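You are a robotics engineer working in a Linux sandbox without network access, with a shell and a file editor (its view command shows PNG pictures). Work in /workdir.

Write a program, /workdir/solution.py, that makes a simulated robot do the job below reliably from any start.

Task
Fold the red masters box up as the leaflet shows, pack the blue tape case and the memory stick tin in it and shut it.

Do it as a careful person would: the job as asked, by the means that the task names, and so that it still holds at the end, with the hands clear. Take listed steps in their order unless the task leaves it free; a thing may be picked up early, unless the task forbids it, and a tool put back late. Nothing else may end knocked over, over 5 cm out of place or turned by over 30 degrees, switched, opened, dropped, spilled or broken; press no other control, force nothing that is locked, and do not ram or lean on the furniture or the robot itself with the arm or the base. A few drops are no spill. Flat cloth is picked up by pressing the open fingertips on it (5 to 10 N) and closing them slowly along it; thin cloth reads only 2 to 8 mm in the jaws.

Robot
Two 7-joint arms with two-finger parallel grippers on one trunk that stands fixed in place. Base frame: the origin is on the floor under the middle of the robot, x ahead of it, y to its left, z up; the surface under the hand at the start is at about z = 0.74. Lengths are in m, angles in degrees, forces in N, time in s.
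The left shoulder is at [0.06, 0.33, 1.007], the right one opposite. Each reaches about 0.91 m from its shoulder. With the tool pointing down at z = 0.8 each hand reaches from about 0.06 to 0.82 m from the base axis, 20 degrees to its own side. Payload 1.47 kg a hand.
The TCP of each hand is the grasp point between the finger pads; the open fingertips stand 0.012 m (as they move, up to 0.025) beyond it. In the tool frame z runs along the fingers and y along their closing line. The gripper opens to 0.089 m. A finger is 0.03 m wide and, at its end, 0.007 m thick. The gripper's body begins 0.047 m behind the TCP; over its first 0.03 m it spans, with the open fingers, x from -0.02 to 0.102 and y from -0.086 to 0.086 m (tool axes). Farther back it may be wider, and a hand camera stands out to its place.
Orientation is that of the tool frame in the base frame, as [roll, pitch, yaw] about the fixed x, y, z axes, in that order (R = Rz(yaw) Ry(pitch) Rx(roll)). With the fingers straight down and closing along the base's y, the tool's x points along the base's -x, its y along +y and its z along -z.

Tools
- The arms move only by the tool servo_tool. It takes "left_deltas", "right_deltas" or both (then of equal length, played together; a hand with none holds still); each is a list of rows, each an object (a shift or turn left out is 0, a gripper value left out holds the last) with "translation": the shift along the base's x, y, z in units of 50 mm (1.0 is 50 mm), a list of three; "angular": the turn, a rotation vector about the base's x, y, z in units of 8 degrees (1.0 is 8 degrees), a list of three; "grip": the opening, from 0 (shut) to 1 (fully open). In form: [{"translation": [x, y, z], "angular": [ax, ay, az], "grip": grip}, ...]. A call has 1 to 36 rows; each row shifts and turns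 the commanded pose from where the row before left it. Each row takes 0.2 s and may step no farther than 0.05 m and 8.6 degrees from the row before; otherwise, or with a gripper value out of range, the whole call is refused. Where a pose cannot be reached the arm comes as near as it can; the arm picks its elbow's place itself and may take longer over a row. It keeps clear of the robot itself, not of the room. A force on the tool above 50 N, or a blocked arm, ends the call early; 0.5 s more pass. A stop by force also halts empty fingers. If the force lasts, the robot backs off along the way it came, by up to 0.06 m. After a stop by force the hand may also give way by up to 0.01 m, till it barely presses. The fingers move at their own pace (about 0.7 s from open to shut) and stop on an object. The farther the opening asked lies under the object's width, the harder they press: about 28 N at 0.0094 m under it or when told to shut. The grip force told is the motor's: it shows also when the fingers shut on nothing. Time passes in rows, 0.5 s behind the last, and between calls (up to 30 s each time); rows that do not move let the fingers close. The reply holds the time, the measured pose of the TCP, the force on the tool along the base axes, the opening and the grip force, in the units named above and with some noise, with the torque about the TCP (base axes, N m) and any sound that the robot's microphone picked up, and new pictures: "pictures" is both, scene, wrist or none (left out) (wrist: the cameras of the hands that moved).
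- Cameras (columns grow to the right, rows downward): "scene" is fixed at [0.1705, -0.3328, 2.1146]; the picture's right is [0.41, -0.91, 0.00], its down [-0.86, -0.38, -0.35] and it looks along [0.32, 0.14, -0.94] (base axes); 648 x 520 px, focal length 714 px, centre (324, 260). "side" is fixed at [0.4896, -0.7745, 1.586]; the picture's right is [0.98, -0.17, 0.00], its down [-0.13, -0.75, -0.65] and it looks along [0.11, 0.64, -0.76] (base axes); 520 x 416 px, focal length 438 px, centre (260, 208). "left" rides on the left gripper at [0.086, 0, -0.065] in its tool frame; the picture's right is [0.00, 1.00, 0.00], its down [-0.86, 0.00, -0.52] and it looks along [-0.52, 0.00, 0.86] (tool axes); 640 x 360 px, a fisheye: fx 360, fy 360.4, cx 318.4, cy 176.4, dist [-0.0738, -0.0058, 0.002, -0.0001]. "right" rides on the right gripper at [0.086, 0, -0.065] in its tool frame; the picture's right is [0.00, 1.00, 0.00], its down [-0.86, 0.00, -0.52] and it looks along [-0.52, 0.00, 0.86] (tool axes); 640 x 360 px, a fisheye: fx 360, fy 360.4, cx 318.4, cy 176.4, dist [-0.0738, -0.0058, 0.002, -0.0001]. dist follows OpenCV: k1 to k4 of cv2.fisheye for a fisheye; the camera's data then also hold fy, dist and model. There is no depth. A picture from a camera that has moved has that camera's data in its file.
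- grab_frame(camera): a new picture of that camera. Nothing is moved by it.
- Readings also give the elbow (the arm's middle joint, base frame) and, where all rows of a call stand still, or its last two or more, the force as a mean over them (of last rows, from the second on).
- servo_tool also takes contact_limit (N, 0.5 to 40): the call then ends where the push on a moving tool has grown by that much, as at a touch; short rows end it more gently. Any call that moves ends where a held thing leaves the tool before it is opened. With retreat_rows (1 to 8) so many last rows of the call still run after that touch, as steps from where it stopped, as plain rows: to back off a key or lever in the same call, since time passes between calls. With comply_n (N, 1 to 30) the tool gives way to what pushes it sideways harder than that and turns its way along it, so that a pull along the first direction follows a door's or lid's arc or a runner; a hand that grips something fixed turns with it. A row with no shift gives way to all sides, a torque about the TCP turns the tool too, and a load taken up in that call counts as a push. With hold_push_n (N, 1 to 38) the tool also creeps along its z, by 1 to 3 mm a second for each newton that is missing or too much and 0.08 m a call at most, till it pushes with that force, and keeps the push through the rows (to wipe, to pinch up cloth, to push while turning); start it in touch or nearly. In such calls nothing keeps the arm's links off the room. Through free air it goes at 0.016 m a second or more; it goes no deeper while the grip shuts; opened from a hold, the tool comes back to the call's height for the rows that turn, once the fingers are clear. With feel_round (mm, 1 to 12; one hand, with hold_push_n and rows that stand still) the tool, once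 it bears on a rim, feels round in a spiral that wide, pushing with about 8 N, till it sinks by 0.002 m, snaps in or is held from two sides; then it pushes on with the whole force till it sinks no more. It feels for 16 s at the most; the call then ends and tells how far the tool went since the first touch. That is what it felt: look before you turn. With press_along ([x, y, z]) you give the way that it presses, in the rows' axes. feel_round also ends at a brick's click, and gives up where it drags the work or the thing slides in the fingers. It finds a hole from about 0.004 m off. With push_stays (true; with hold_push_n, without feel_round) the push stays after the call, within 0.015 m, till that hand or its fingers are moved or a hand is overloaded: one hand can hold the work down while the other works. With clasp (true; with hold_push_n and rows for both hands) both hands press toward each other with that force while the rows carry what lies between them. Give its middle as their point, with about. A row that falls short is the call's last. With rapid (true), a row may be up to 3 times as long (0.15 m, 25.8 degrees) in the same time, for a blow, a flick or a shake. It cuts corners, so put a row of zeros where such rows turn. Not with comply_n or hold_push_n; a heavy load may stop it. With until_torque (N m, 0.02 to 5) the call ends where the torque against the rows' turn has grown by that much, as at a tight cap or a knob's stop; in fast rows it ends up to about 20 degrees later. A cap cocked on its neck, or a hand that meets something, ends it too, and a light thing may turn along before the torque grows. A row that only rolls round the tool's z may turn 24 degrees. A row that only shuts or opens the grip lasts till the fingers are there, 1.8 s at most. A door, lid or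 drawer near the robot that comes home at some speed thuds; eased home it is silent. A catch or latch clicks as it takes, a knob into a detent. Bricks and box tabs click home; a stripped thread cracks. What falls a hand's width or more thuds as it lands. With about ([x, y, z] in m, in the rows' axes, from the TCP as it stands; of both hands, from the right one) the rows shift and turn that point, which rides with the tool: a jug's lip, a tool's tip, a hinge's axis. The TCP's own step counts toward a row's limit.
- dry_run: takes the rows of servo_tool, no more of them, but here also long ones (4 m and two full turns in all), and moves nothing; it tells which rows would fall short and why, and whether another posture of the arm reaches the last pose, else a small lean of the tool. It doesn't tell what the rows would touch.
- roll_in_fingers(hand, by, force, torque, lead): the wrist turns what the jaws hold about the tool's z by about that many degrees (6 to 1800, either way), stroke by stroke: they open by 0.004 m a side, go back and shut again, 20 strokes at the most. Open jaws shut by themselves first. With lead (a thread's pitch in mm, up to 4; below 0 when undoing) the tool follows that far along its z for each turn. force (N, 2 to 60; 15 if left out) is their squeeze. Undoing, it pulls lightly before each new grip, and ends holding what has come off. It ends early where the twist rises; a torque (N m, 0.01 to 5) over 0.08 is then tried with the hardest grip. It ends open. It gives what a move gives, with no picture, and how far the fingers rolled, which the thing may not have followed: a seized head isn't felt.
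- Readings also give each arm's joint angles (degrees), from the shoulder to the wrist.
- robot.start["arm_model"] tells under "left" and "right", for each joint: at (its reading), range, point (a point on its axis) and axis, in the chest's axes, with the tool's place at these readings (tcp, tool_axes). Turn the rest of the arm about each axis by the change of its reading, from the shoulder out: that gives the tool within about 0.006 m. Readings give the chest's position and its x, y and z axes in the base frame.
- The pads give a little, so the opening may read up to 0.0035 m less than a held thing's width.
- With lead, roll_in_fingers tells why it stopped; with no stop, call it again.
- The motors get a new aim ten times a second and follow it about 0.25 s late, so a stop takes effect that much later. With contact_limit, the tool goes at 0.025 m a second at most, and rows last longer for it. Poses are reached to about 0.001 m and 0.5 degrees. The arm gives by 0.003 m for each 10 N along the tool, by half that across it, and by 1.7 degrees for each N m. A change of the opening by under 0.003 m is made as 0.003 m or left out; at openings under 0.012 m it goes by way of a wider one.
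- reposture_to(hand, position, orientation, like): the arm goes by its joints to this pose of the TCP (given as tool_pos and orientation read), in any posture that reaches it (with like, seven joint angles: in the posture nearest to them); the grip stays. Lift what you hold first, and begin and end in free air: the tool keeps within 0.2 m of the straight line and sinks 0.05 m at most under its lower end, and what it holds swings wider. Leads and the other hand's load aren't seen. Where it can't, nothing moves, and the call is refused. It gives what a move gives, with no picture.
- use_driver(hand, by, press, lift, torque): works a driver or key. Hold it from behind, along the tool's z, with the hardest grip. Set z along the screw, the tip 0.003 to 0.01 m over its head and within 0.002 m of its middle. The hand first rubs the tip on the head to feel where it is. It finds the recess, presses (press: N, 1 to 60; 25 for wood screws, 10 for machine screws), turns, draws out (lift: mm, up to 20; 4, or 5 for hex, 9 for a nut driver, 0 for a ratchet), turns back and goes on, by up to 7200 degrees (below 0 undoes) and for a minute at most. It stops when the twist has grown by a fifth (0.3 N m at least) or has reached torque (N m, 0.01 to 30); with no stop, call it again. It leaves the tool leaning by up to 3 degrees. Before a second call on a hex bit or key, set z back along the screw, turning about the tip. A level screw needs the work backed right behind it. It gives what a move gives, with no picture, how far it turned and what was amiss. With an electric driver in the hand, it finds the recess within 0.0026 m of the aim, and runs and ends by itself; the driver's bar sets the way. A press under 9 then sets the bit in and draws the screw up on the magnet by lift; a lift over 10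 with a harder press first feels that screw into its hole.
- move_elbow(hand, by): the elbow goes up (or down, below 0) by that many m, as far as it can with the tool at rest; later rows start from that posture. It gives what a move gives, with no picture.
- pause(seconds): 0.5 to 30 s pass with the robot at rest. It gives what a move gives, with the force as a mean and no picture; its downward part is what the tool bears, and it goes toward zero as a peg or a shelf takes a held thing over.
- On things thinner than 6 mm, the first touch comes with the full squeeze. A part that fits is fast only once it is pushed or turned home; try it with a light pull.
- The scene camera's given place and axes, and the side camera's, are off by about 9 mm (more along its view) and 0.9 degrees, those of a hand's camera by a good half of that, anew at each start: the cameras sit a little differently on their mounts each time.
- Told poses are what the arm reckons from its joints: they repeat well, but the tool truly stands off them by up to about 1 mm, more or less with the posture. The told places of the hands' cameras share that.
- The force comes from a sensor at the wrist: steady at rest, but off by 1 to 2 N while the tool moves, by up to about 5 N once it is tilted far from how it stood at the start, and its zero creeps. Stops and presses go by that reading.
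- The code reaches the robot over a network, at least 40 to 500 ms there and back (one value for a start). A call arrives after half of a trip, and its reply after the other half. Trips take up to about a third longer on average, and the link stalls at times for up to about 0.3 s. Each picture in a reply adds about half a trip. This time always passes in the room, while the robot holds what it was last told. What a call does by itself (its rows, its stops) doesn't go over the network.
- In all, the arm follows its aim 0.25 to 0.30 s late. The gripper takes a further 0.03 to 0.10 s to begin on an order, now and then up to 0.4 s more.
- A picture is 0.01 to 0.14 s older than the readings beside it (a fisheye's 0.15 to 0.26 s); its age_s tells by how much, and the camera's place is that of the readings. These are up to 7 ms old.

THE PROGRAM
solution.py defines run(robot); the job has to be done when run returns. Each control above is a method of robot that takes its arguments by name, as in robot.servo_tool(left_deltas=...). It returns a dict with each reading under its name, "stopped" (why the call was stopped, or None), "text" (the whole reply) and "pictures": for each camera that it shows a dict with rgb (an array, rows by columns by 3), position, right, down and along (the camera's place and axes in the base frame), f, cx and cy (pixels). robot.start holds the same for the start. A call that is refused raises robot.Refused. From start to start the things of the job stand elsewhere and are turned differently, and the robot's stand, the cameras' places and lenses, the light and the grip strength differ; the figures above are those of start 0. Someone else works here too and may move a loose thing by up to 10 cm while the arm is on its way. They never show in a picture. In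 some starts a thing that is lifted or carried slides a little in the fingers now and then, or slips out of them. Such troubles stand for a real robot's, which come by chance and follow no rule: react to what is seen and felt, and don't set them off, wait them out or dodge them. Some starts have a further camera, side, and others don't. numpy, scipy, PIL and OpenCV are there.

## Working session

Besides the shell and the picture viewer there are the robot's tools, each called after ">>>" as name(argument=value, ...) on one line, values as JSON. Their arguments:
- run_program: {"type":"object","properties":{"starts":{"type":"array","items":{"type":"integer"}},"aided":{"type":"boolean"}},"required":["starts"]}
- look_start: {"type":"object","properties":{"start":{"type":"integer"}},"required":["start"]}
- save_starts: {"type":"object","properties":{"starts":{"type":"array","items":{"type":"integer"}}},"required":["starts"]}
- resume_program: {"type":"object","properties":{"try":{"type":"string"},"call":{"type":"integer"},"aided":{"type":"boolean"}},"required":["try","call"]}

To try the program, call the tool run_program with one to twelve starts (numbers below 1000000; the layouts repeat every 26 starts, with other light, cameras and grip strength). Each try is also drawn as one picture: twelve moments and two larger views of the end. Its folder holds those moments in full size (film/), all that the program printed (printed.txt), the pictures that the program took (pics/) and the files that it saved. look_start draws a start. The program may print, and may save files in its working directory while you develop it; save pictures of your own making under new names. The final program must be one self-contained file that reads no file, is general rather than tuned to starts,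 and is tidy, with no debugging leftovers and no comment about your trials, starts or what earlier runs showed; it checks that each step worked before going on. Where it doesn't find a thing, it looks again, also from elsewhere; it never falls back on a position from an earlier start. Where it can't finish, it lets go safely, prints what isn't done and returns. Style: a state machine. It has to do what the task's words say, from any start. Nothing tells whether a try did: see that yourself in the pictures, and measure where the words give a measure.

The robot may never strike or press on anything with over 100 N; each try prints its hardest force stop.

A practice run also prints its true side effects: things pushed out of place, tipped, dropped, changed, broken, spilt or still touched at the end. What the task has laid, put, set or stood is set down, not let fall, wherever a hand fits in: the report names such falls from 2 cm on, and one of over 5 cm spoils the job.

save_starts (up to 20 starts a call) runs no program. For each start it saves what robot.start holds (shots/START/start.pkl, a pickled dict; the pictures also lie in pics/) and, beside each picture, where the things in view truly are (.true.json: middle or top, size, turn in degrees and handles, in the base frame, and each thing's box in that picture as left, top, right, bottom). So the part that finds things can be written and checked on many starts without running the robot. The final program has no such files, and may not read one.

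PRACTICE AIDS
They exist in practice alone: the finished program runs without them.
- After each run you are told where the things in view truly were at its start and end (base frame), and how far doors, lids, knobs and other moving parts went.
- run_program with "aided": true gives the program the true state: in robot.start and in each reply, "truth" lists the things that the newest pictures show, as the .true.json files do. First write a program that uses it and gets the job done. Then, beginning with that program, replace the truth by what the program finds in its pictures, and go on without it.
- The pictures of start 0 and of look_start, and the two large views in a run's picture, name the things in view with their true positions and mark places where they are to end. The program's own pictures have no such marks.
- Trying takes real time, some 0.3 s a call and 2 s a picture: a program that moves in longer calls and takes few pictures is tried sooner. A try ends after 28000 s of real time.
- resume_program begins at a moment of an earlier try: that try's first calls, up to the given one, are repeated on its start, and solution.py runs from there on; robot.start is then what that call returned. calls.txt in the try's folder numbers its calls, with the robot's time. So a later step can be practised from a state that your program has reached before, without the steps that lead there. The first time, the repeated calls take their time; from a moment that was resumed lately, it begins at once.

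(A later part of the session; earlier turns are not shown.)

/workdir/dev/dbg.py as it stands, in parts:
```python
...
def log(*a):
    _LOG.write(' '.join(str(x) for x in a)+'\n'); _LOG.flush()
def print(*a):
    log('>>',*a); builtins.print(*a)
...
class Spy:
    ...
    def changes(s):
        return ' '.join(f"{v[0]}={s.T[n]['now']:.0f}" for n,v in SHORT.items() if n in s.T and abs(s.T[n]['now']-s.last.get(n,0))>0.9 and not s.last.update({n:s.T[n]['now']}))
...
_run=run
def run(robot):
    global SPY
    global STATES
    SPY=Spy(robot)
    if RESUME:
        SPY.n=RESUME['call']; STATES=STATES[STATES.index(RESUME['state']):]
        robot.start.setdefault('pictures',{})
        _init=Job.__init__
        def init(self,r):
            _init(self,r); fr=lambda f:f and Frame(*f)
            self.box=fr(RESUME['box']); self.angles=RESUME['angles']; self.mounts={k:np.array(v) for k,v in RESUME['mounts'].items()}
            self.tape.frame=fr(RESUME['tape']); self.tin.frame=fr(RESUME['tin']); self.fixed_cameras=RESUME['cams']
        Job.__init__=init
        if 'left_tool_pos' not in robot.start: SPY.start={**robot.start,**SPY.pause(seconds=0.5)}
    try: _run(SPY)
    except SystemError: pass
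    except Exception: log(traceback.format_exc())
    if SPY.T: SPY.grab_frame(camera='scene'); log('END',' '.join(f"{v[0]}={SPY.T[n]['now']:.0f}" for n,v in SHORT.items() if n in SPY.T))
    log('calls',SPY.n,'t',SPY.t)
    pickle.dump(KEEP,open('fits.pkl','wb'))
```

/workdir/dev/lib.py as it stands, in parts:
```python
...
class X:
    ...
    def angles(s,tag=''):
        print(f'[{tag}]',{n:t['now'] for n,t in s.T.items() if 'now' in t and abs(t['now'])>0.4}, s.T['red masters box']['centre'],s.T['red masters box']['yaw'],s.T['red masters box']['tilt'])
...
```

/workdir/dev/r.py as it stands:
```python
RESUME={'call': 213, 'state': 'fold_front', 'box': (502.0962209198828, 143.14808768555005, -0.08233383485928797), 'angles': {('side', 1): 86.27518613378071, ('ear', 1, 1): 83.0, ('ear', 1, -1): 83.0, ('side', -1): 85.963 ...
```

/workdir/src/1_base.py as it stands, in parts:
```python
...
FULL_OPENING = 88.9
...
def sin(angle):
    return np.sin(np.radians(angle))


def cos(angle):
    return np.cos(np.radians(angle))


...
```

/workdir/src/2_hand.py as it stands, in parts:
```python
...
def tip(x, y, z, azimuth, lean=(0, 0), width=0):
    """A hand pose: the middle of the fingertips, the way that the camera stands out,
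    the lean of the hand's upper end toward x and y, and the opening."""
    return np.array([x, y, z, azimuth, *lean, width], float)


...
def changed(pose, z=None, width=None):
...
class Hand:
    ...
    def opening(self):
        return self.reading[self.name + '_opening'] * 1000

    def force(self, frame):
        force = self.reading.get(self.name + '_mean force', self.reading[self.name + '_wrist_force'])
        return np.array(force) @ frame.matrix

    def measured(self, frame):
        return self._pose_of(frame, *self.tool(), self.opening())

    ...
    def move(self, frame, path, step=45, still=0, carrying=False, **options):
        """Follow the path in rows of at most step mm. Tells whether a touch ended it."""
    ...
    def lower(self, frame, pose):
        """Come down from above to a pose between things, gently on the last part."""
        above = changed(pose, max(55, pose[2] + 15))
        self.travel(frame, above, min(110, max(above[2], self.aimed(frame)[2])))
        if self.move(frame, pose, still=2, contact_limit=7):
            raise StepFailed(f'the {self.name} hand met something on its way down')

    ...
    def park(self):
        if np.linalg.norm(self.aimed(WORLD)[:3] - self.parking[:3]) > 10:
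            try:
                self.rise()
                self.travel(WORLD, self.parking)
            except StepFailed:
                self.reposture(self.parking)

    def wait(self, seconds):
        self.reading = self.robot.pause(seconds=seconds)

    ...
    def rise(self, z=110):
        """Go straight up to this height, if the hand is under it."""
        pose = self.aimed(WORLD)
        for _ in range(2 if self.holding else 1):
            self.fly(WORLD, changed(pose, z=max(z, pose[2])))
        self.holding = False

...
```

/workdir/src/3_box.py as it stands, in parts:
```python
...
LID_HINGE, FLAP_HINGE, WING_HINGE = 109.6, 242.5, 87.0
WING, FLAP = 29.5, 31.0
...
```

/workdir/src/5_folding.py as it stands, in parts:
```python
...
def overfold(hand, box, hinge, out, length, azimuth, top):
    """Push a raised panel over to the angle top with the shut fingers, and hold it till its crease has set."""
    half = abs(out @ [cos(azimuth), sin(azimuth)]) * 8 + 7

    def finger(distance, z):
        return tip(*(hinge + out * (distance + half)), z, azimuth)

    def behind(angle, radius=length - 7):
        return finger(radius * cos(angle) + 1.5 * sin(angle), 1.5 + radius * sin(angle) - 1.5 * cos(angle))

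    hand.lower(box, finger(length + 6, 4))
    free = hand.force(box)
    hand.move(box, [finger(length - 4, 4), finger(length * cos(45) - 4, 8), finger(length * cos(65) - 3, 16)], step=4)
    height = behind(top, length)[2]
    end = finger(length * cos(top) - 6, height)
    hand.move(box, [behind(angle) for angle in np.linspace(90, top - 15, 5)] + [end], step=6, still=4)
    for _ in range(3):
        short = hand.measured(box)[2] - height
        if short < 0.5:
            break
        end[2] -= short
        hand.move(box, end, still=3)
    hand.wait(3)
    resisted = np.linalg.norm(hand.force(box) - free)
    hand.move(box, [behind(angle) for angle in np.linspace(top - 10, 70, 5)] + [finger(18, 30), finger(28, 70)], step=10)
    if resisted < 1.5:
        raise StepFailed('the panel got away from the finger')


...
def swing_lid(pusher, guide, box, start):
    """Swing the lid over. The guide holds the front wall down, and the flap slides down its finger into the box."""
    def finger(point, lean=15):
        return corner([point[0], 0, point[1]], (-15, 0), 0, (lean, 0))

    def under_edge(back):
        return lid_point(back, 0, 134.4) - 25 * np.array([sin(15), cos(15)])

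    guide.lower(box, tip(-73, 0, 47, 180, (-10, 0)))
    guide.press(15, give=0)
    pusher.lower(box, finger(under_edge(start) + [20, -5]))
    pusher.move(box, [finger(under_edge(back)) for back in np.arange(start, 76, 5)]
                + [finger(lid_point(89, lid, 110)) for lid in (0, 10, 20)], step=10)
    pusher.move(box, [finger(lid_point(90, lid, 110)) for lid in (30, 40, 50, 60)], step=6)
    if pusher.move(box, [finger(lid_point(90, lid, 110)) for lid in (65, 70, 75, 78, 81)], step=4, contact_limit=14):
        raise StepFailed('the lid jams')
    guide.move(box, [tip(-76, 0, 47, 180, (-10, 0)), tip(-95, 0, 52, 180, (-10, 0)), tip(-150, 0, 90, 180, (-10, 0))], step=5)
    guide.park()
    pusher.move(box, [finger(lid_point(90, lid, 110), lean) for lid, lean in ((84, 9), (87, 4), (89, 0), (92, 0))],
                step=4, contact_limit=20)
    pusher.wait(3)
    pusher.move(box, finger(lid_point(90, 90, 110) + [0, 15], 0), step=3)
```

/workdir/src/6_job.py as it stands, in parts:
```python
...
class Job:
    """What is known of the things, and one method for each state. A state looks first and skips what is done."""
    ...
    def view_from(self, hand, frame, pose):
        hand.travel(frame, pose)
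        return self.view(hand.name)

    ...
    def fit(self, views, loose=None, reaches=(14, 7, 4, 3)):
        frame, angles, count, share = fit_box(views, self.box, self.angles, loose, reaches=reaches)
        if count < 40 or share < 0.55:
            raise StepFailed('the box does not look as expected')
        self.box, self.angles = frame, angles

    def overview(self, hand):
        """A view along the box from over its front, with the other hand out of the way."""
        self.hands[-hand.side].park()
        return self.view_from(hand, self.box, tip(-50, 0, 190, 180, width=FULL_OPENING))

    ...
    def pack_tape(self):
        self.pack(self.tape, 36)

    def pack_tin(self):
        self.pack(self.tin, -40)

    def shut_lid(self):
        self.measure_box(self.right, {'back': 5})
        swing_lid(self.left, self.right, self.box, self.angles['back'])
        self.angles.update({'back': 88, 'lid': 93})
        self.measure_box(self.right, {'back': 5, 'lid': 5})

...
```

View /workdir/v/a.png

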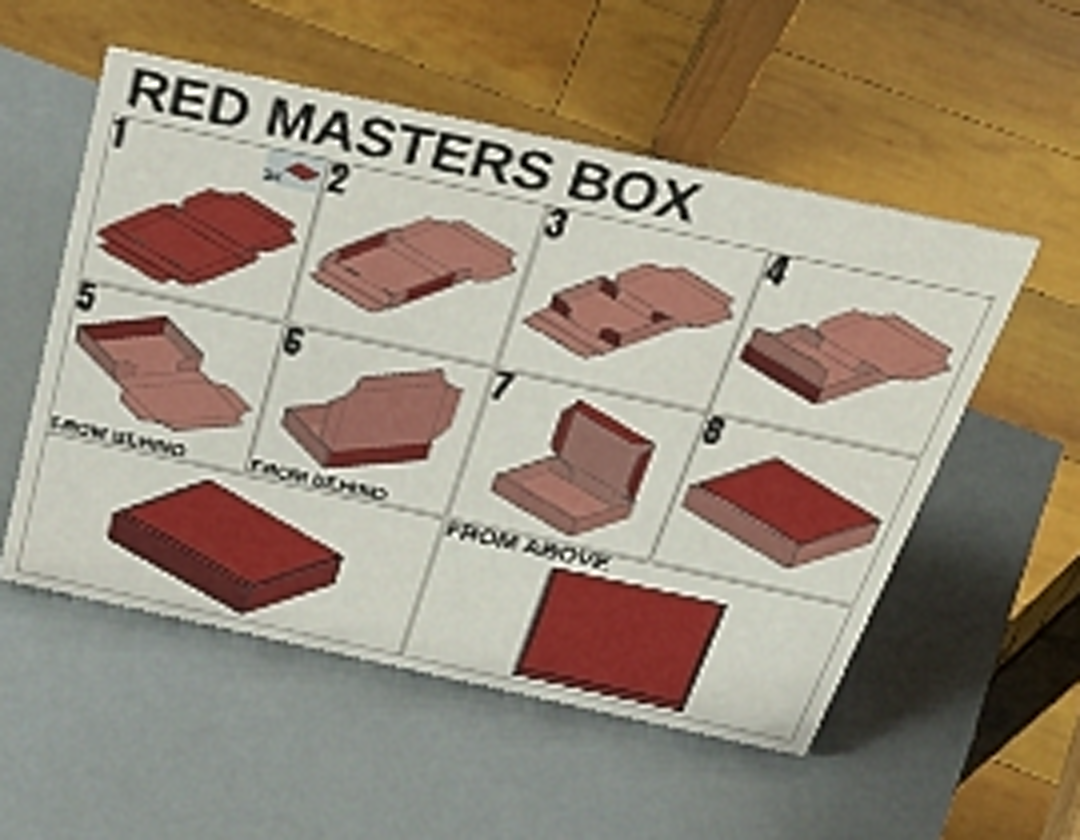

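```bash
cd /workdir
cat > dev/c.py <<'E'
AFTER={'lift_edge','overfold','raise_front','crease_wall_top','roll_inner_wall','press_tabs_home','crease_back_wall','swing_lid'}
PEEK={'overfold'}
STOP_AFTER='fold_wings_and_flap'
E
./R 064 fold_wings_and_flap
```

```text
064_start25 call 332 calls.txt has 469
```

>>> resume_program(try="064_start25", call=332, aided=true)

```text
start 25: the program ran to its end; ended at 936 s after 98 calls; force stops 0; side effects: none; picture: runs/065_start25/film.png
truly, at the start (base frame, m): red masters box middle [0.56, -0.007, 0.741], turned -96.0 degrees; blue tape case middle [0.416, 0.279, 0.748], turned -84.0 degrees; red masters box inside top [0.562, -0.007, 0.743], turned -96.0 degrees; memory stick tin middle [0.495, -0.238, 0.748], turned -86.0 degrees; red masters box right front ear middle [0.458, -0.108, 0.741], turned to 0.0 degrees (shut 90.0, open 0.0); red masters box right side middle [0.549, -0.117, 0.741], turned to 0.0 degrees (shut 90.0, open 0.0); red masters box right back ear middle [0.639, -0.126, 0.741], turned to 0.0 degrees (shut 90.0, open 0.0); red masters box left front ear middle [0.479, 0.112, 0.741], turned to 0.0 degrees (shut 90.0, open 0.0); red masters box front wall middle [0.469, 0.002, 0.741], turned to -0.0 degrees (shut 90.0, open 0.0); red masters box wall top middle [0.447, 0.004, 0.741], turned to 0.0 degrees (shut 90.0, open 0.0); red masters box inner wall middle [0.425, 0.006, 0.741], turned to 0.0 degrees (shut 90.0, open 0.0); red masters box left side middle [0.571, 0.103, 0.741], turned to 0.0 degrees (shut 90.0, open 0.0); red masters box back wall middle [0.65, -0.016, 0.741], turned to 0.0 degrees (shut 90.0, open 0.0); red masters box right lid wing middle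 [0.728, -0.125, 0.741], turned to 0.0 degrees (shut 90.0, open 0.0); red masters box left back ear middle [0.66, 0.094, 0.741], turned to 0.0 degrees (shut 90.0, open 0.0); box leaflet middle [0.776, -0.38, 0.873], turned -74.0 degrees
truly, at the end (base frame, m): red masters box middle [0.517, -0.029, 0.741], turned 0.0 degrees; blue tape case middle [0.501, -0.197, 0.748], turned -90.0 degrees; red masters box inside top [0.517, -0.027, 0.743], turned 0.0 degrees; memory stick tin middle [0.5, -0.32, 0.748], turned -90.0 degrees; red masters box wall top middle [0.517, -0.098, 0.78], turned to 81.5 degrees (shut 90.0, open 0.0); red masters box inner wall middle [0.517, -0.094, 0.762], turned to 97.3 degrees (shut 90.0, open 0.0); red masters box front wall middle [0.517, -0.101, 0.761], turned to 89.3 degrees (shut 90.0, open 0.0); red masters box left front ear middle [0.449, -0.097, 0.761], turned to 89.5 degrees (shut 90.0, open 0.0); red masters box right front ear middle [0.586, -0.098, 0.761], turned to 89.5 degrees (shut 90.0, open 0.0); red masters box left side middle [0.425, -0.029, 0.761], turned to 88.5 degrees (shut 90.0, open 0.0); red masters box right side middle [0.609, -0.029, 0.761], turned to 88.4 degrees (shut 90.0, open 0.0); red masters box left back ear middle [0.447, 0.043, 0.761], turned to 80.1 degrees (shut 90.0, open 0.0); red masters box right back ear middle [0.588, 0.042, 0.761], turned to 81.7 degrees (shut 90.0, open 0.0); red masters box back wall middle [0.518, 0.061, 0.748], turned to 19.9 degrees (shut 90.0, open 0.0); red masters box lid middle [0.518, 0.141, 0.777], turned to 0.1 degrees (shut 90.0, open 0.0); red masters box left lid wing middle [0.431, 0.139, 0.791], turned to 91.2 degrees (shut 90.0, open 0.0)
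truly, parts that move: red masters box right front ear turns from 90 (shut) to 0 (open) degrees: 0 at the start, 0 to 104.4 on the way, 89.5 at the end; red masters box right side turns from 90 (shut) to 0 (open) degrees: 0 at the start, 0 to 90.2 on the way, 88.4 at the end; red masters box right back ear turns from 90 (shut) to 0 (open) degrees: 0 at the start, 0 to 85.4 on the way, 81.7 at the end; red masters box left front ear turns from 90 (shut) to 0 (open) degrees: 0 at the start, 0 to 107.1 on the way, 89.5 at the end; red masters box front wall turns from 90 (shut) to 0 (open) degrees: -0 at the start, -0 to 92.5 on the way, 89.3 at the end; red masters box wall top turns from 90 (shut) to 0 (open) degrees: 0 at the start, 0 to 98.2 on the way, 81.5 at the end; red masters box inner wall turns from 90 (shut) to 0 (open) degrees: 0 at the start, 0 to 108.9 on the way, 97.3 at the end; red masters box left side turns from 90 (shut) to 0 (open) degrees: 0 at the start, 0 to 90.3 on the way, 88.5 at the end
```

```bash
cd /workdir; ./L 200
```

```text
/workdir/runs/065_start25
[fold_wings_and_flap] call 332 t=761
  fit fold_wings_and_flap 337 err [-5.1  0.5] -0.2 211 0.95 floor~18 BW~19 | LS=88 RS=88 LF=90 RF=90 LB=80 RB=82 FW=89 WT=81 IW=97 BW=20
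  after lift_edge 353 LW=26
     overfold 357 aim [190.  103.5  16. ] at [190.1 106.2  16.5] w0.0 F [1.  6.6 3.5]  LW=70
     overfold 359 aim [190.   60.3  13. ] at [190.8  60.9  13.4] w0.0 F [-0.3  3.   1.9]  LW=157
     overfold 362 aim [190. 122.  70.] at [190.8 122.1  69.6] w0.0 F [-0.4 -0.  -0.1]  LW=91
  after overfold 363 
  after lift_edge 378 RW=28
     overfold 382 aim [ 190.  -103.5   16. ] at [ 189.3 -110.2   23.1] w0.0 F [-1.  -9.3  9.6]  RW=70
     overfold 384 aim [190.  -60.3  13. ] at [190.7 -62.8  14.3] w0.0 F [ 2.1 -3.7  3.3]  RW=157
     overfold 386 aim [190.  -60.3  11.7] at [190.5 -61.9  13.7] w0.0 F [ 1.9 -3.5  3.8]  RW=158
     overfold 388 aim [190.  -60.3  10.9] at [190.8 -62.   12.6] w0.0 F [ 2.6 -1.2  4.9]  RW=160
     overfold 391 aim [ 190. -122.   70.] at [ 189.7 -121.6   69.6] w0.0 F [-0.2 -0.  -0.4]  RW=88
  after overfold 392 
  after lift_edge 407 FL=29
     overfold 411 aim [267.6   0.   16. ] at [270.9  -1.2  15.8] w0.0 F [ 4.3 -1.5 -0.4]  FL=71
     overfold 413 aim [230.8   0.   25.5] at [230.6  -0.2  27.1] w0.0 F [0.7 0.3 2.6]  FL=124
     overfold 415 aim [230.8   0.   23.9] at [230.   -0.2  26.4] w0.0 F [0.6 0.4 4. ]  FL=126
     overfold 417 aim [230.8   0.   23. ] at [229.9  -0.2  26.3] w0.0 F [0.1 0.5 4.6]  
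     overfold 419 aim [230.8   0.   22.2] at [228.6  -0.2  25.4] w0.0 F [-0.9  2.2  5.7]  FL=128
     overfold 422 aim [285.5   0.   70. ] at [285.1   0.2  70.2] w0.0 F [-0.4 -0.2 -0.2]  FL=58
  after overfold 423 
  fit measure_box 429 err [ 0.5 -0.2] -0.5 241 0.97 BW~21 LID~-1 FL~77 LW~91 RW~88 | 
END LS=88 RS=88 LF=90 RF=90 LB=80 RB=82 FW=89 WT=82 IW=97 BW=20 LID=0 LW=91 RW=88 FL=58
calls 430 t 935.7
```

```bash
cd /workdir && python3 - <<'E'
s=open('dev/dbg.py').read()
s=s.replace("""    try: _run(SPY)
""","""    try:
        if 'exp' in globals():
            job=Job(SPY); SPY.grab_frame(camera='scene'); log(SPY.changes()); exp(job)
        else: _run(SPY)
""")
s+='''
def peek(h,box,tag=''):
    SPY.grab_frame(camera=h.name); log('  ',tag,SPY.n,'at',h.measured(box)[:3],f'w{h.opening():.1f}','F',h.force(box),SPY.changes())
'''
open('dev/dbg.py','w').write(s)
E
cat > X <<'E'
#!/usr/bin/env python3
# ./X run_prefix state call file : experiment exp(job) from that call, with the job's knowledge as saved at that state
import sys,glob,os
d=glob.glob(f'/workdir/runs/{sys.argv[1]}*')[0]; S=eval(open(d+'/saved.txt').read())[sys.argv[2]]; S['call']=int(sys.argv[3])
open('/workdir/dev/r.py','w').write('RESUME='+repr(S)+'\n'); os.system(f'/workdir/B dev/dbg.py dev/r.py {sys.argv[4]}')
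E
chmod +x X
cat > dev/f1.py <<'E'
def exp(job):
    hand=job.left; box=job.box; hinge,out,length,azimuth,top=np.array([FLAP_HINGE,0]),np.array([1,0]),FLAP,0,132
    half=15
    def finger(distance, z):
        return tip(*(hinge + out * (distance + half)), z, azimuth)
    def behind(angle, radius=length - 7):
        return finger(radius * cos(angle) + 1.5 * sin(angle), 1.5 + radius * sin(angle) - 1.5 * cos(angle))
    hand.lower(box, finger(length + 6, 4))
    for p in [finger(length - 4, 4), finger(length * cos(45) - 4, 8), finger(length * cos(65) - 3, 16)]:
        hand.move(box,p,step=4); peek(hand,box)
    height = behind(top, length)[2]
    for p in [behind(angle) for angle in np.linspace(90, top - 15, 3)]+[finger(length * cos(top) - 6, height-3)]:
        hand.move(box,p,step=6); peek(hand,box)
    hand.wait(3); peek(hand,box,'held')
    for p in [behind(angle) for angle in np.linspace(top - 10, 70, 5)] + [finger(18, 30), finger(28, 70)]:
        hand.move(box,p,step=10); peek(hand,box,'back')
E
./X 065 fold_wings_and_flap 407 dev/f1.py
```

```text
(no output)
```

>>> resume_program(try="065_start25", call=407, aided=true)

```text
start 25: the program ran to its end; ended at 930 s after 34 calls; force stops 0; side effects: mb box lid is still touched; picture: runs/066_start25/film.png
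truly, at the start (base frame, m): red masters box middle [0.56, -0.007, 0.741], turned -96.0 degrees; blue tape case middle [0.416, 0.279, 0.748], turned -84.0 degrees; red masters box inside top [0.562, -0.007, 0.743], turned -96.0 degrees; memory stick tin middle [0.495, -0.238, 0.748], turned -86.0 degrees; red masters box right front ear middle [0.458, -0.108, 0.741], turned to 0.0 degrees (shut 90.0, open 0.0); red masters box right side middle [0.549, -0.117, 0.741], turned to 0.0 degrees (shut 90.0, open 0.0); red masters box right back ear middle [0.639, -0.126, 0.741], turned to 0.0 degrees (shut 90.0, open 0.0); red masters box left front ear middle [0.479, 0.112, 0.741], turned to 0.0 degrees (shut 90.0, open 0.0); red masters box front wall middle [0.469, 0.002, 0.741], turned to -0.0 degrees (shut 90.0, open 0.0); red masters box wall top middle [0.447, 0.004, 0.741], turned to 0.0 degrees (shut 90.0, open 0.0); red masters box inner wall middle [0.425, 0.006, 0.741], turned to 0.0 degrees (shut 90.0, open 0.0); red masters box left side middle [0.571, 0.103, 0.741], turned to 0.0 degrees (shut 90.0, open 0.0); red masters box back wall middle [0.65, -0.016, 0.741], turned to 0.0 degrees (shut 90.0, open 0.0); red masters box right lid wing middle [0.728, -0.125, 0.741], turned to 0.0 degrees (shut 90.0, open 0.0); red masters box left back ear middle [0.66, 0.094, 0.741], turned to 0.0 degrees (shut 90.0, open 0.0); box leaflet middle [0.776, -0.38, 0.873], turned -74.0 degrees
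truly, at the end (base frame, m): red masters box middle [0.518, -0.024, 0.765], turned 0.0 degrees; blue tape case middle [0.501, -0.197, 0.748], turned -90.0 degrees; red masters box inside top [0.518, -0.022, 0.766], turned 0.0 degrees; memory stick tin middle [0.5, -0.32, 0.748], turned -90.0 degrees; red masters box lid middle [0.519, 0.148, 0.741], turned to 0.0 degrees (shut 90.0, open 0.0); red masters box back wall middle [0.519, 0.063, 0.741], turned to 19.3 degrees (shut 90.0, open 0.0); red masters box lid flap middle [0.519, 0.222, 0.754], turned to 61.1 degrees (shut 90.0, open 0.0); red masters box right lid wing middle [0.606, 0.151, 0.756], turned to 88.1 degrees (shut 90.0, open 0.0); red masters box left lid wing middle [0.432, 0.151, 0.756], turned to 91.2 degrees (shut 90.0, open 0.0); red masters box right back ear middle [0.589, 0.05, 0.76], turned to 81.7 degrees (shut 90.0, open 0.0); red masters box left back ear middle [0.448, 0.051, 0.76], turned to 80.1 degrees (shut 90.0, open 0.0); red masters box right side middle [0.61, -0.018, 0.783], turned to 88.4 degrees (shut 90.0, open 0.0); red masters box left side middle [0.426, -0.017, 0.783], turned to 88.5 degrees (shut 90.0, open 0.0); red masters box wall top middle [0.518, -0.076, 0.824], turned to 81.5 degrees (shut 90.0, open 0.0); red masters box front wall middle [0.518, -0.085, 0.807], turned to 89.3 degrees (shut 90.0, open 0.0)
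truly, parts that move: red masters box right front ear turns from 90 (shut) to 0 (open) degrees: 0 at the start, 0 to 0 on the way, 0 at the end; red masters box right side turns from 90 (shut) to 0 (open) degrees: 0 at the start, 0 to 88.5 on the way, 88.4 at the end; red masters box right back ear turns from 90 (shut) to 0 (open) degrees: 0 at the start, 0 to 81.7 on the way, 81.7 at the end; red masters box left front ear turns from 90 (shut) to 0 (open) degrees: 0 at the start, 0 to 0 on the way, 0 at the end; red masters box front wall turns from 90 (shut) to 0 (open) degrees: -0 at the start, -0 to 89.3 on the way, 89.3 at the end; red masters box wall top turns from 90 (shut) to 0 (open) degrees: 0 at the start, 0 to 81.5 on the way, 81.5 at the end; red masters box inner wall turns from 90 (shut) to 0 (open) degrees: 0 at the start, 0 to 97.4 on the way, 97.3 at the end; red masters box left side turns from 90 (shut) to 0 (open) degrees: 0 at the start, 0 to 88.5 on the way, 88.5 at the end
```

```bash
cd /workdir; ./L 200
```

```text
/workdir/runs/066_start25
LS=88 RS=88 LB=80 RB=82 FW=89 WT=82 IW=97 BW=19 LW=91 RW=88 FL=29
    412 at [286.2  -0.5   4.1] w0.0 F [3.1 0.  0.8] FL=30
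    414 at [280.7  -1.8   8.9] w0.0 F [7.9 1.1 4. ] FL=49
    416 at [270.9  -1.2  15. ] w0.0 F [ 3.8 -1.9 -1.5] FL=71
    418 at [261.9  -0.5  23.3] w0.0 F [ 3.3  0.  -2.5] FL=89
    420 at [256.8  -0.3  23.5] w0.0 F [ 4.6  0.7 -1.3] FL=102
    422 at [251.4  -0.5  22.9] w0.0 F [ 4.7  0.4 -0.4] FL=116
    424 at [231.   -0.7  23.9] w0.0 F [1.2 0.2 2. ] FL=135
   held 426 at [230.9  -0.7  23.8] w0.0 F [ 1.  -0.2  2.3] 
   back 428 at [242.5  -1.   29.8] w0.0 F [-2.6  1.7 12.4] FL=109
   back 430 at [248.8  -1.   30.8] w0.0 F [-0.4  2.3 12.5] FL=96
   back 432 at [255.  -1.  31.] w0.0 F [ 0.4  2.6 11.1] FL=84
   back 434 at [262.3  -0.9  29.4] w0.0 F [2.4 2.3 9.7] FL=70
   back 436 at [268.9  -1.   26.7] w0.0 F [3.3 1.3 7.2] FL=56
   back 438 at [275.5   0.2  29.9] w0.0 F [-0.3 -0.1 -0.4] FL=61
   back 440 at [286.5  -0.   70.6] w0.0 F [-0.2 -0.1 -0.4] 
END LS=88 RS=88 LB=80 RB=82 FW=89 WT=82 IW=97 BW=19 LID=0 LW=91 RW=88 FL=61
calls 441 t 929.1
```

```bash
cd /workdir && python3 - <<'E'
import pickle,cv2,numpy as np
K=pickle.load(open('runs/064_start25/fits.pkl','rb'))
for k in K: print(k['n'],k['who'])
ims=[cv2.cvtColor(np.asarray(k['views'][0][0]['rgb']),cv2.COLOR_RGB2BGR) for k in K if k['n'] in (215,298,337,416,446,466)]
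cv2.imwrite('v/m.png',np.vstack([np.hstack(ims[i:i+2]) for i in range(0,6,2)]))
E
```

```text
215 ['fit', 'measure_box', 'hold_box', 'fold_front']
221 ['fit', 'look_beside', 'fold_front', 'g']
298 ['fit', 'measure_box', 'fold_front', 'g']
321 ['fit', 'measure_box', 'fold_back_wall', 'g']
332 ['fit', 'measure_box', 'fold_back_wall', 'g']
337 ['fit', 'fold_wings_and_flap', 'g', 'run']
416 ['fit', 'measure_box', 'fold_wings_and_flap', 'g']
418 ['fit', 'measure_box', 'pack', 'pack_tape']
432 ['fit', 'measure_box', 'pack', 'pack_tin']
446 ['fit', 'measure_box', 'shut_lid', 'g']
466 ['fit', 'measure_box', 'shut_lid', 'g']
```

View /workdir/v/m.png

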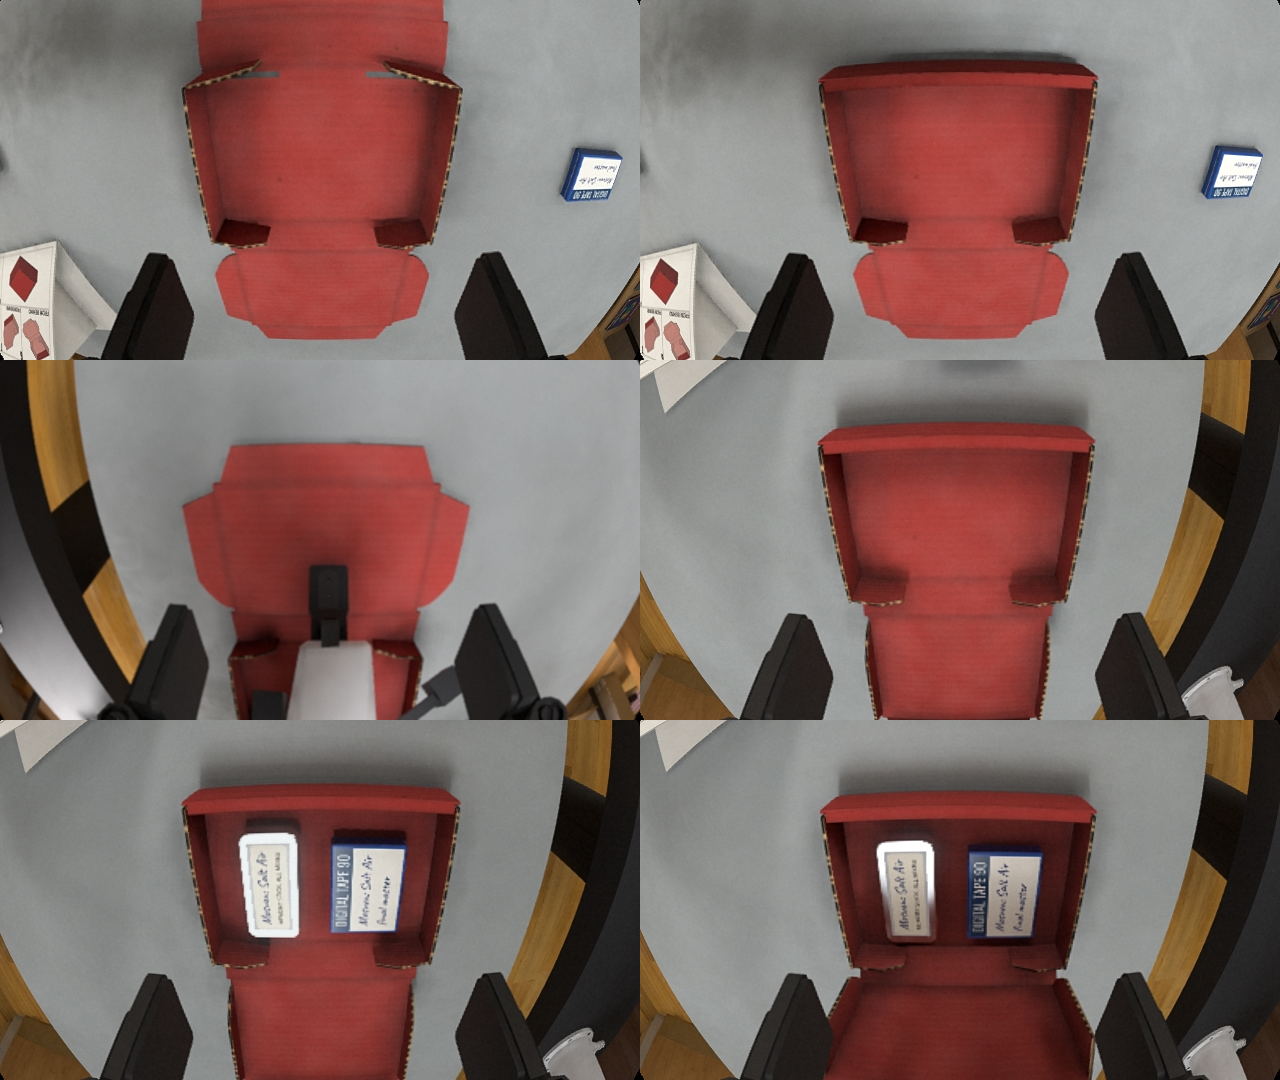

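```bash
cd /workdir && python3 - <<'E'
s=open('src/5_folding.py').read()
s=s.replace("""    hand.move(box, [behind(angle) for angle in np.linspace(top - 10, 70, 5)] + [finger(18, 30), finger(28, 70)], step=10)
""","""    hand.move(box, [changed(end, length + 8), finger(10, 70)], step=6)
""")
s=s.replace("guide.lower(box, tip(-73, 0, 47, 180, (-10, 0)))","guide.lower(box, tip(-75, 0, 47, 180, (-5, 0)))")
s=s.replace("[tip(-76, 0, 47, 180, (-10, 0)), tip(-95, 0, 52, 180, (-10, 0)), tip(-150, 0, 90, 180, (-10, 0))]","[tip(-78, 0, 47, 180, (-5, 0)), tip(-95, 0, 52, 180, (-5, 0)), tip(-150, 0, 90, 180, (-5, 0))]")
open('src/5_folding.py','w').write(s)
E
cat > dev/f1.py <<'E'
PEEK={'swing_lid'}
def exp(job):
    worker,holder=job.left,job.right; holder.holding=True
    job.angles.update({('wing',1):91,('wing',-1):88})
    hinge, out = np.array([FLAP_HINGE, 0]), np.array([1, 0])
    overfold(worker, job.box, hinge, out, FLAP, 0, 128); peek(worker,job.box,'flap')
    job.angles.update({'flap': 75})
    worker.park(); holder.rise(); holder.park()
    job.fit([job.overview(holder)], {'back': 10, 'lid': 4})
    for x,z in ((200,190),(250,190),(270,170)):
        job.fit([job.view_from(holder,job.box,tip(x,0,z,180,width=FULL_OPENING))], {'back': 5, 'lid': 2, 'flap': 10, ('wing', 1): 10, ('wing', -1): 10})
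    job.pack_tape(); job.pack_tin()
    log('shut', SPY.n)
    job.shut_lid()
E
./X 065 fold_wings_and_flap 407 dev/f1.py
```

```text
(no output)
```

>>> resume_program(try="065_start25", call=407, aided=true)

```text
start 25: the program ran to its end; ended at 945 s after 23 calls; force stops 0; side effects: none; picture: runs/067_start25/film.png
truly, at the start (base frame, m): red masters box middle [0.56, -0.007, 0.741], turned -96.0 degrees; blue tape case middle [0.416, 0.279, 0.748], turned -84.0 degrees; red masters box inside top [0.562, -0.007, 0.743], turned -96.0 degrees; memory stick tin middle [0.495, -0.238, 0.748], turned -86.0 degrees; red masters box right front ear middle [0.458, -0.108, 0.741], turned to 0.0 degrees (shut 90.0, open 0.0); red masters box right side middle [0.549, -0.117, 0.741], turned to 0.0 degrees (shut 90.0, open 0.0); red masters box right back ear middle [0.639, -0.126, 0.741], turned to 0.0 degrees (shut 90.0, open 0.0); red masters box left front ear middle [0.479, 0.112, 0.741], turned to 0.0 degrees (shut 90.0, open 0.0); red masters box front wall middle [0.469, 0.002, 0.741], turned to -0.0 degrees (shut 90.0, open 0.0); red masters box wall top middle [0.447, 0.004, 0.741], turned to 0.0 degrees (shut 90.0, open 0.0); red masters box inner wall middle [0.425, 0.006, 0.741], turned to 0.0 degrees (shut 90.0, open 0.0); red masters box left side middle [0.571, 0.103, 0.741], turned to 0.0 degrees (shut 90.0, open 0.0); red masters box back wall middle [0.65, -0.016, 0.741], turned to 0.0 degrees (shut 90.0, open 0.0); red masters box right lid wing middle [0.728, -0.125, 0.741], turned to 0.0 degrees (shut 90.0, open 0.0); red masters box left back ear middle [0.66, 0.094, 0.741], turned to 0.0 degrees (shut 90.0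, open 0.0); box leaflet middle [0.776, -0.38, 0.873], turned -74.0 degrees
truly, at the end (base frame, m): red masters box middle [0.517, -0.029, 0.741], turned 0.0 degrees; blue tape case middle [0.501, -0.197, 0.748], turned -90.0 degrees; red masters box inside top [0.517, -0.027, 0.743], turned 0.0 degrees; memory stick tin middle [0.5, -0.32, 0.748], turned -90.0 degrees; red masters box lid flap middle [0.518, 0.203, 0.815], turned to 70.1 degrees (shut 90.0, open 0.0); red masters box lid middle [0.518, 0.141, 0.777], turned to 0.2 degrees (shut 90.0, open 0.0); red masters box left lid wing middle [0.431, 0.139, 0.791], turned to 91.2 degrees (shut 90.0, open 0.0); red masters box right lid wing middle [0.605, 0.138, 0.791], turned to 88.1 degrees (shut 90.0, open 0.0); red masters box back wall middle [0.518, 0.061, 0.748], turned to 19.9 degrees (shut 90.0, open 0.0); red masters box left back ear middle [0.447, 0.043, 0.761], turned to 80.1 degrees (shut 90.0, open 0.0); red masters box right back ear middle [0.588, 0.042, 0.761], turned to 81.7 degrees (shut 90.0, open 0.0); red masters box left side middle [0.425, -0.029, 0.761], turned to 88.5 degrees (shut 90.0, open 0.0); red masters box right side middle [0.609, -0.029, 0.761], turned to 88.4 degrees (shut 90.0, open 0.0); red masters box wall top middle [0.517, -0.098, 0.78], turned to 81.5 degrees (shut 90.0, open 0.0); red masters box inner wall middle [0.517, -0.094, 0.762], turned to 97.3 degrees (shut 90.0, open 0.0); red masters box front wall middle [0.517, -0.101, 0.761], turned to 89.3 degrees (shut 90.0, open 0.0)
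truly, parts that move: red masters box right front ear turns from 90 (shut) to 0 (open) degrees: 0 at the start, 0 to 0 on the way, 0 at the end; red masters box right side turns from 90 (shut) to 0 (open) degrees: 0 at the start, 0 to 88.4 on the way, 88.4 at the end; red masters box right back ear turns from 90 (shut) to 0 (open) degrees: 0 at the start, 0 to 81.7 on the way, 81.7 at the end; red masters box left front ear turns from 90 (shut) to 0 (open) degrees: 0 at the start, 0 to 0 on the way, 0 at the end; red masters box front wall turns from 90 (shut) to 0 (open) degrees: -0 at the start, -0 to 89.3 on the way, 89.3 at the end; red masters box wall top turns from 90 (shut) to 0 (open) degrees: 0 at the start, 0 to 81.5 on the way, 81.5 at the end; red masters box inner wall turns from 90 (shut) to 0 (open) degrees: 0 at the start, 0 to 97.3 on the way, 97.3 at the end; red masters box left side turns from 90 (shut) to 0 (open) degrees: 0 at the start, 0 to 88.5 on the way, 88.5 at the end
```

```bash
cd /workdir; ./L 200
```

```text
/workdir/runs/067_start25
LS=88 RS=88 LB=80 RB=82 FW=89 WT=82 BW=19 LW=91 RW=88 FL=29
   flap 418 at [267.6  -0.2  70.6] w0.0 F [-0.3 -0.2 -0.4] FL=70
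  fit exp 426 err [ 0.1 -0.2] -0.4 234 0.97 BW~21 LID~-1 | IW=97
  fit exp 428 err [-0.7  0.7] -0.3 111 0.95 BW~20 LID~-1 FL~69 LW~91 RW~88 | 
   ! 429 right hand out of reach, approached as far as the arm can: row 3 (row 3: the arm is stretched; short by 0.024 m and 0.0 degrees)
Traceback (most recent call last):
  File "solution.py", line 1233, in run
    job=Job(SPY); SPY.grab_frame(camera='scene'); log(SPY.changes()); exp(job)
                                                                      ~~~^^^^^
  File "solution.py", line 1254, in exp
    job.fit([job.view_from(holder,job.box,tip(x,0,z,180,width=FULL_OPENING))], {'back': 5, 'lid': 2, 'flap': 10, ('wing', 1): 10, ('wing', -1): 10})
             ~~~~~~~~~~~~~^^^^^^^^^^^^^^^^^^^^^^^^^^^^^^^^^^^^^^^^^^^^^^^^^^
  File "solution.py", line 839, in view_from
    hand.travel(frame, pose)
    ~~~~~~~~~~~^^^^^^^^^^^^^
  File "solution.py", line 217, in travel
    self.fly(frame, [changed(here, max(here[2], height)), changed(pose, max(pose[2], height)), pose])
    ~~~~~~~~^^^^^^^^^^^^^^^^^^^^^^^^^^^^^^^^^^^^^^^^^^^^^^^^^^^^^^^^^^^^^^^^^^^^^^^^^^^^^^^^^^^^^^^^^
  File "solution.py", line 211, in fly
    self.move(frame, path, still=2, **options)
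    ~~~~~~~~~^^^^^^^^^^^^^^^^^^^^^^^^^^^^^^^^^
  File "solution.py", line 1176, in _tmove
    r=_move(self,frame,path,**kw); c=_caller()
  File "solution.py", line 175, in move
    return self._follow([(*self._tool_at(frame, p), p[6]) for p in poses + [last] * still], carrying, options)
           ~~~~~~~~~~~~^^^^^^^^^^^^^^^^^^^^^^^^^^^^^^^^^^^^^^^^^^^^^^^^^^^^^^^^^^^^^^^^^^^^^^^^^^^^^^^^^^^^^^^
  File "solution.py", line 202, in _follow
    raise StepFailed(f'the {self.name} arm {stopped or "cannot reach"}')
<run_path>.StepFailed: the right arm cannot reach

END LS=88 RS=88 LB=80 RB=82 FW=89 WT=82 IW=97 BW=20 LID=0 LW=91 RW=88 FL=70
calls 430 t 944.3
```

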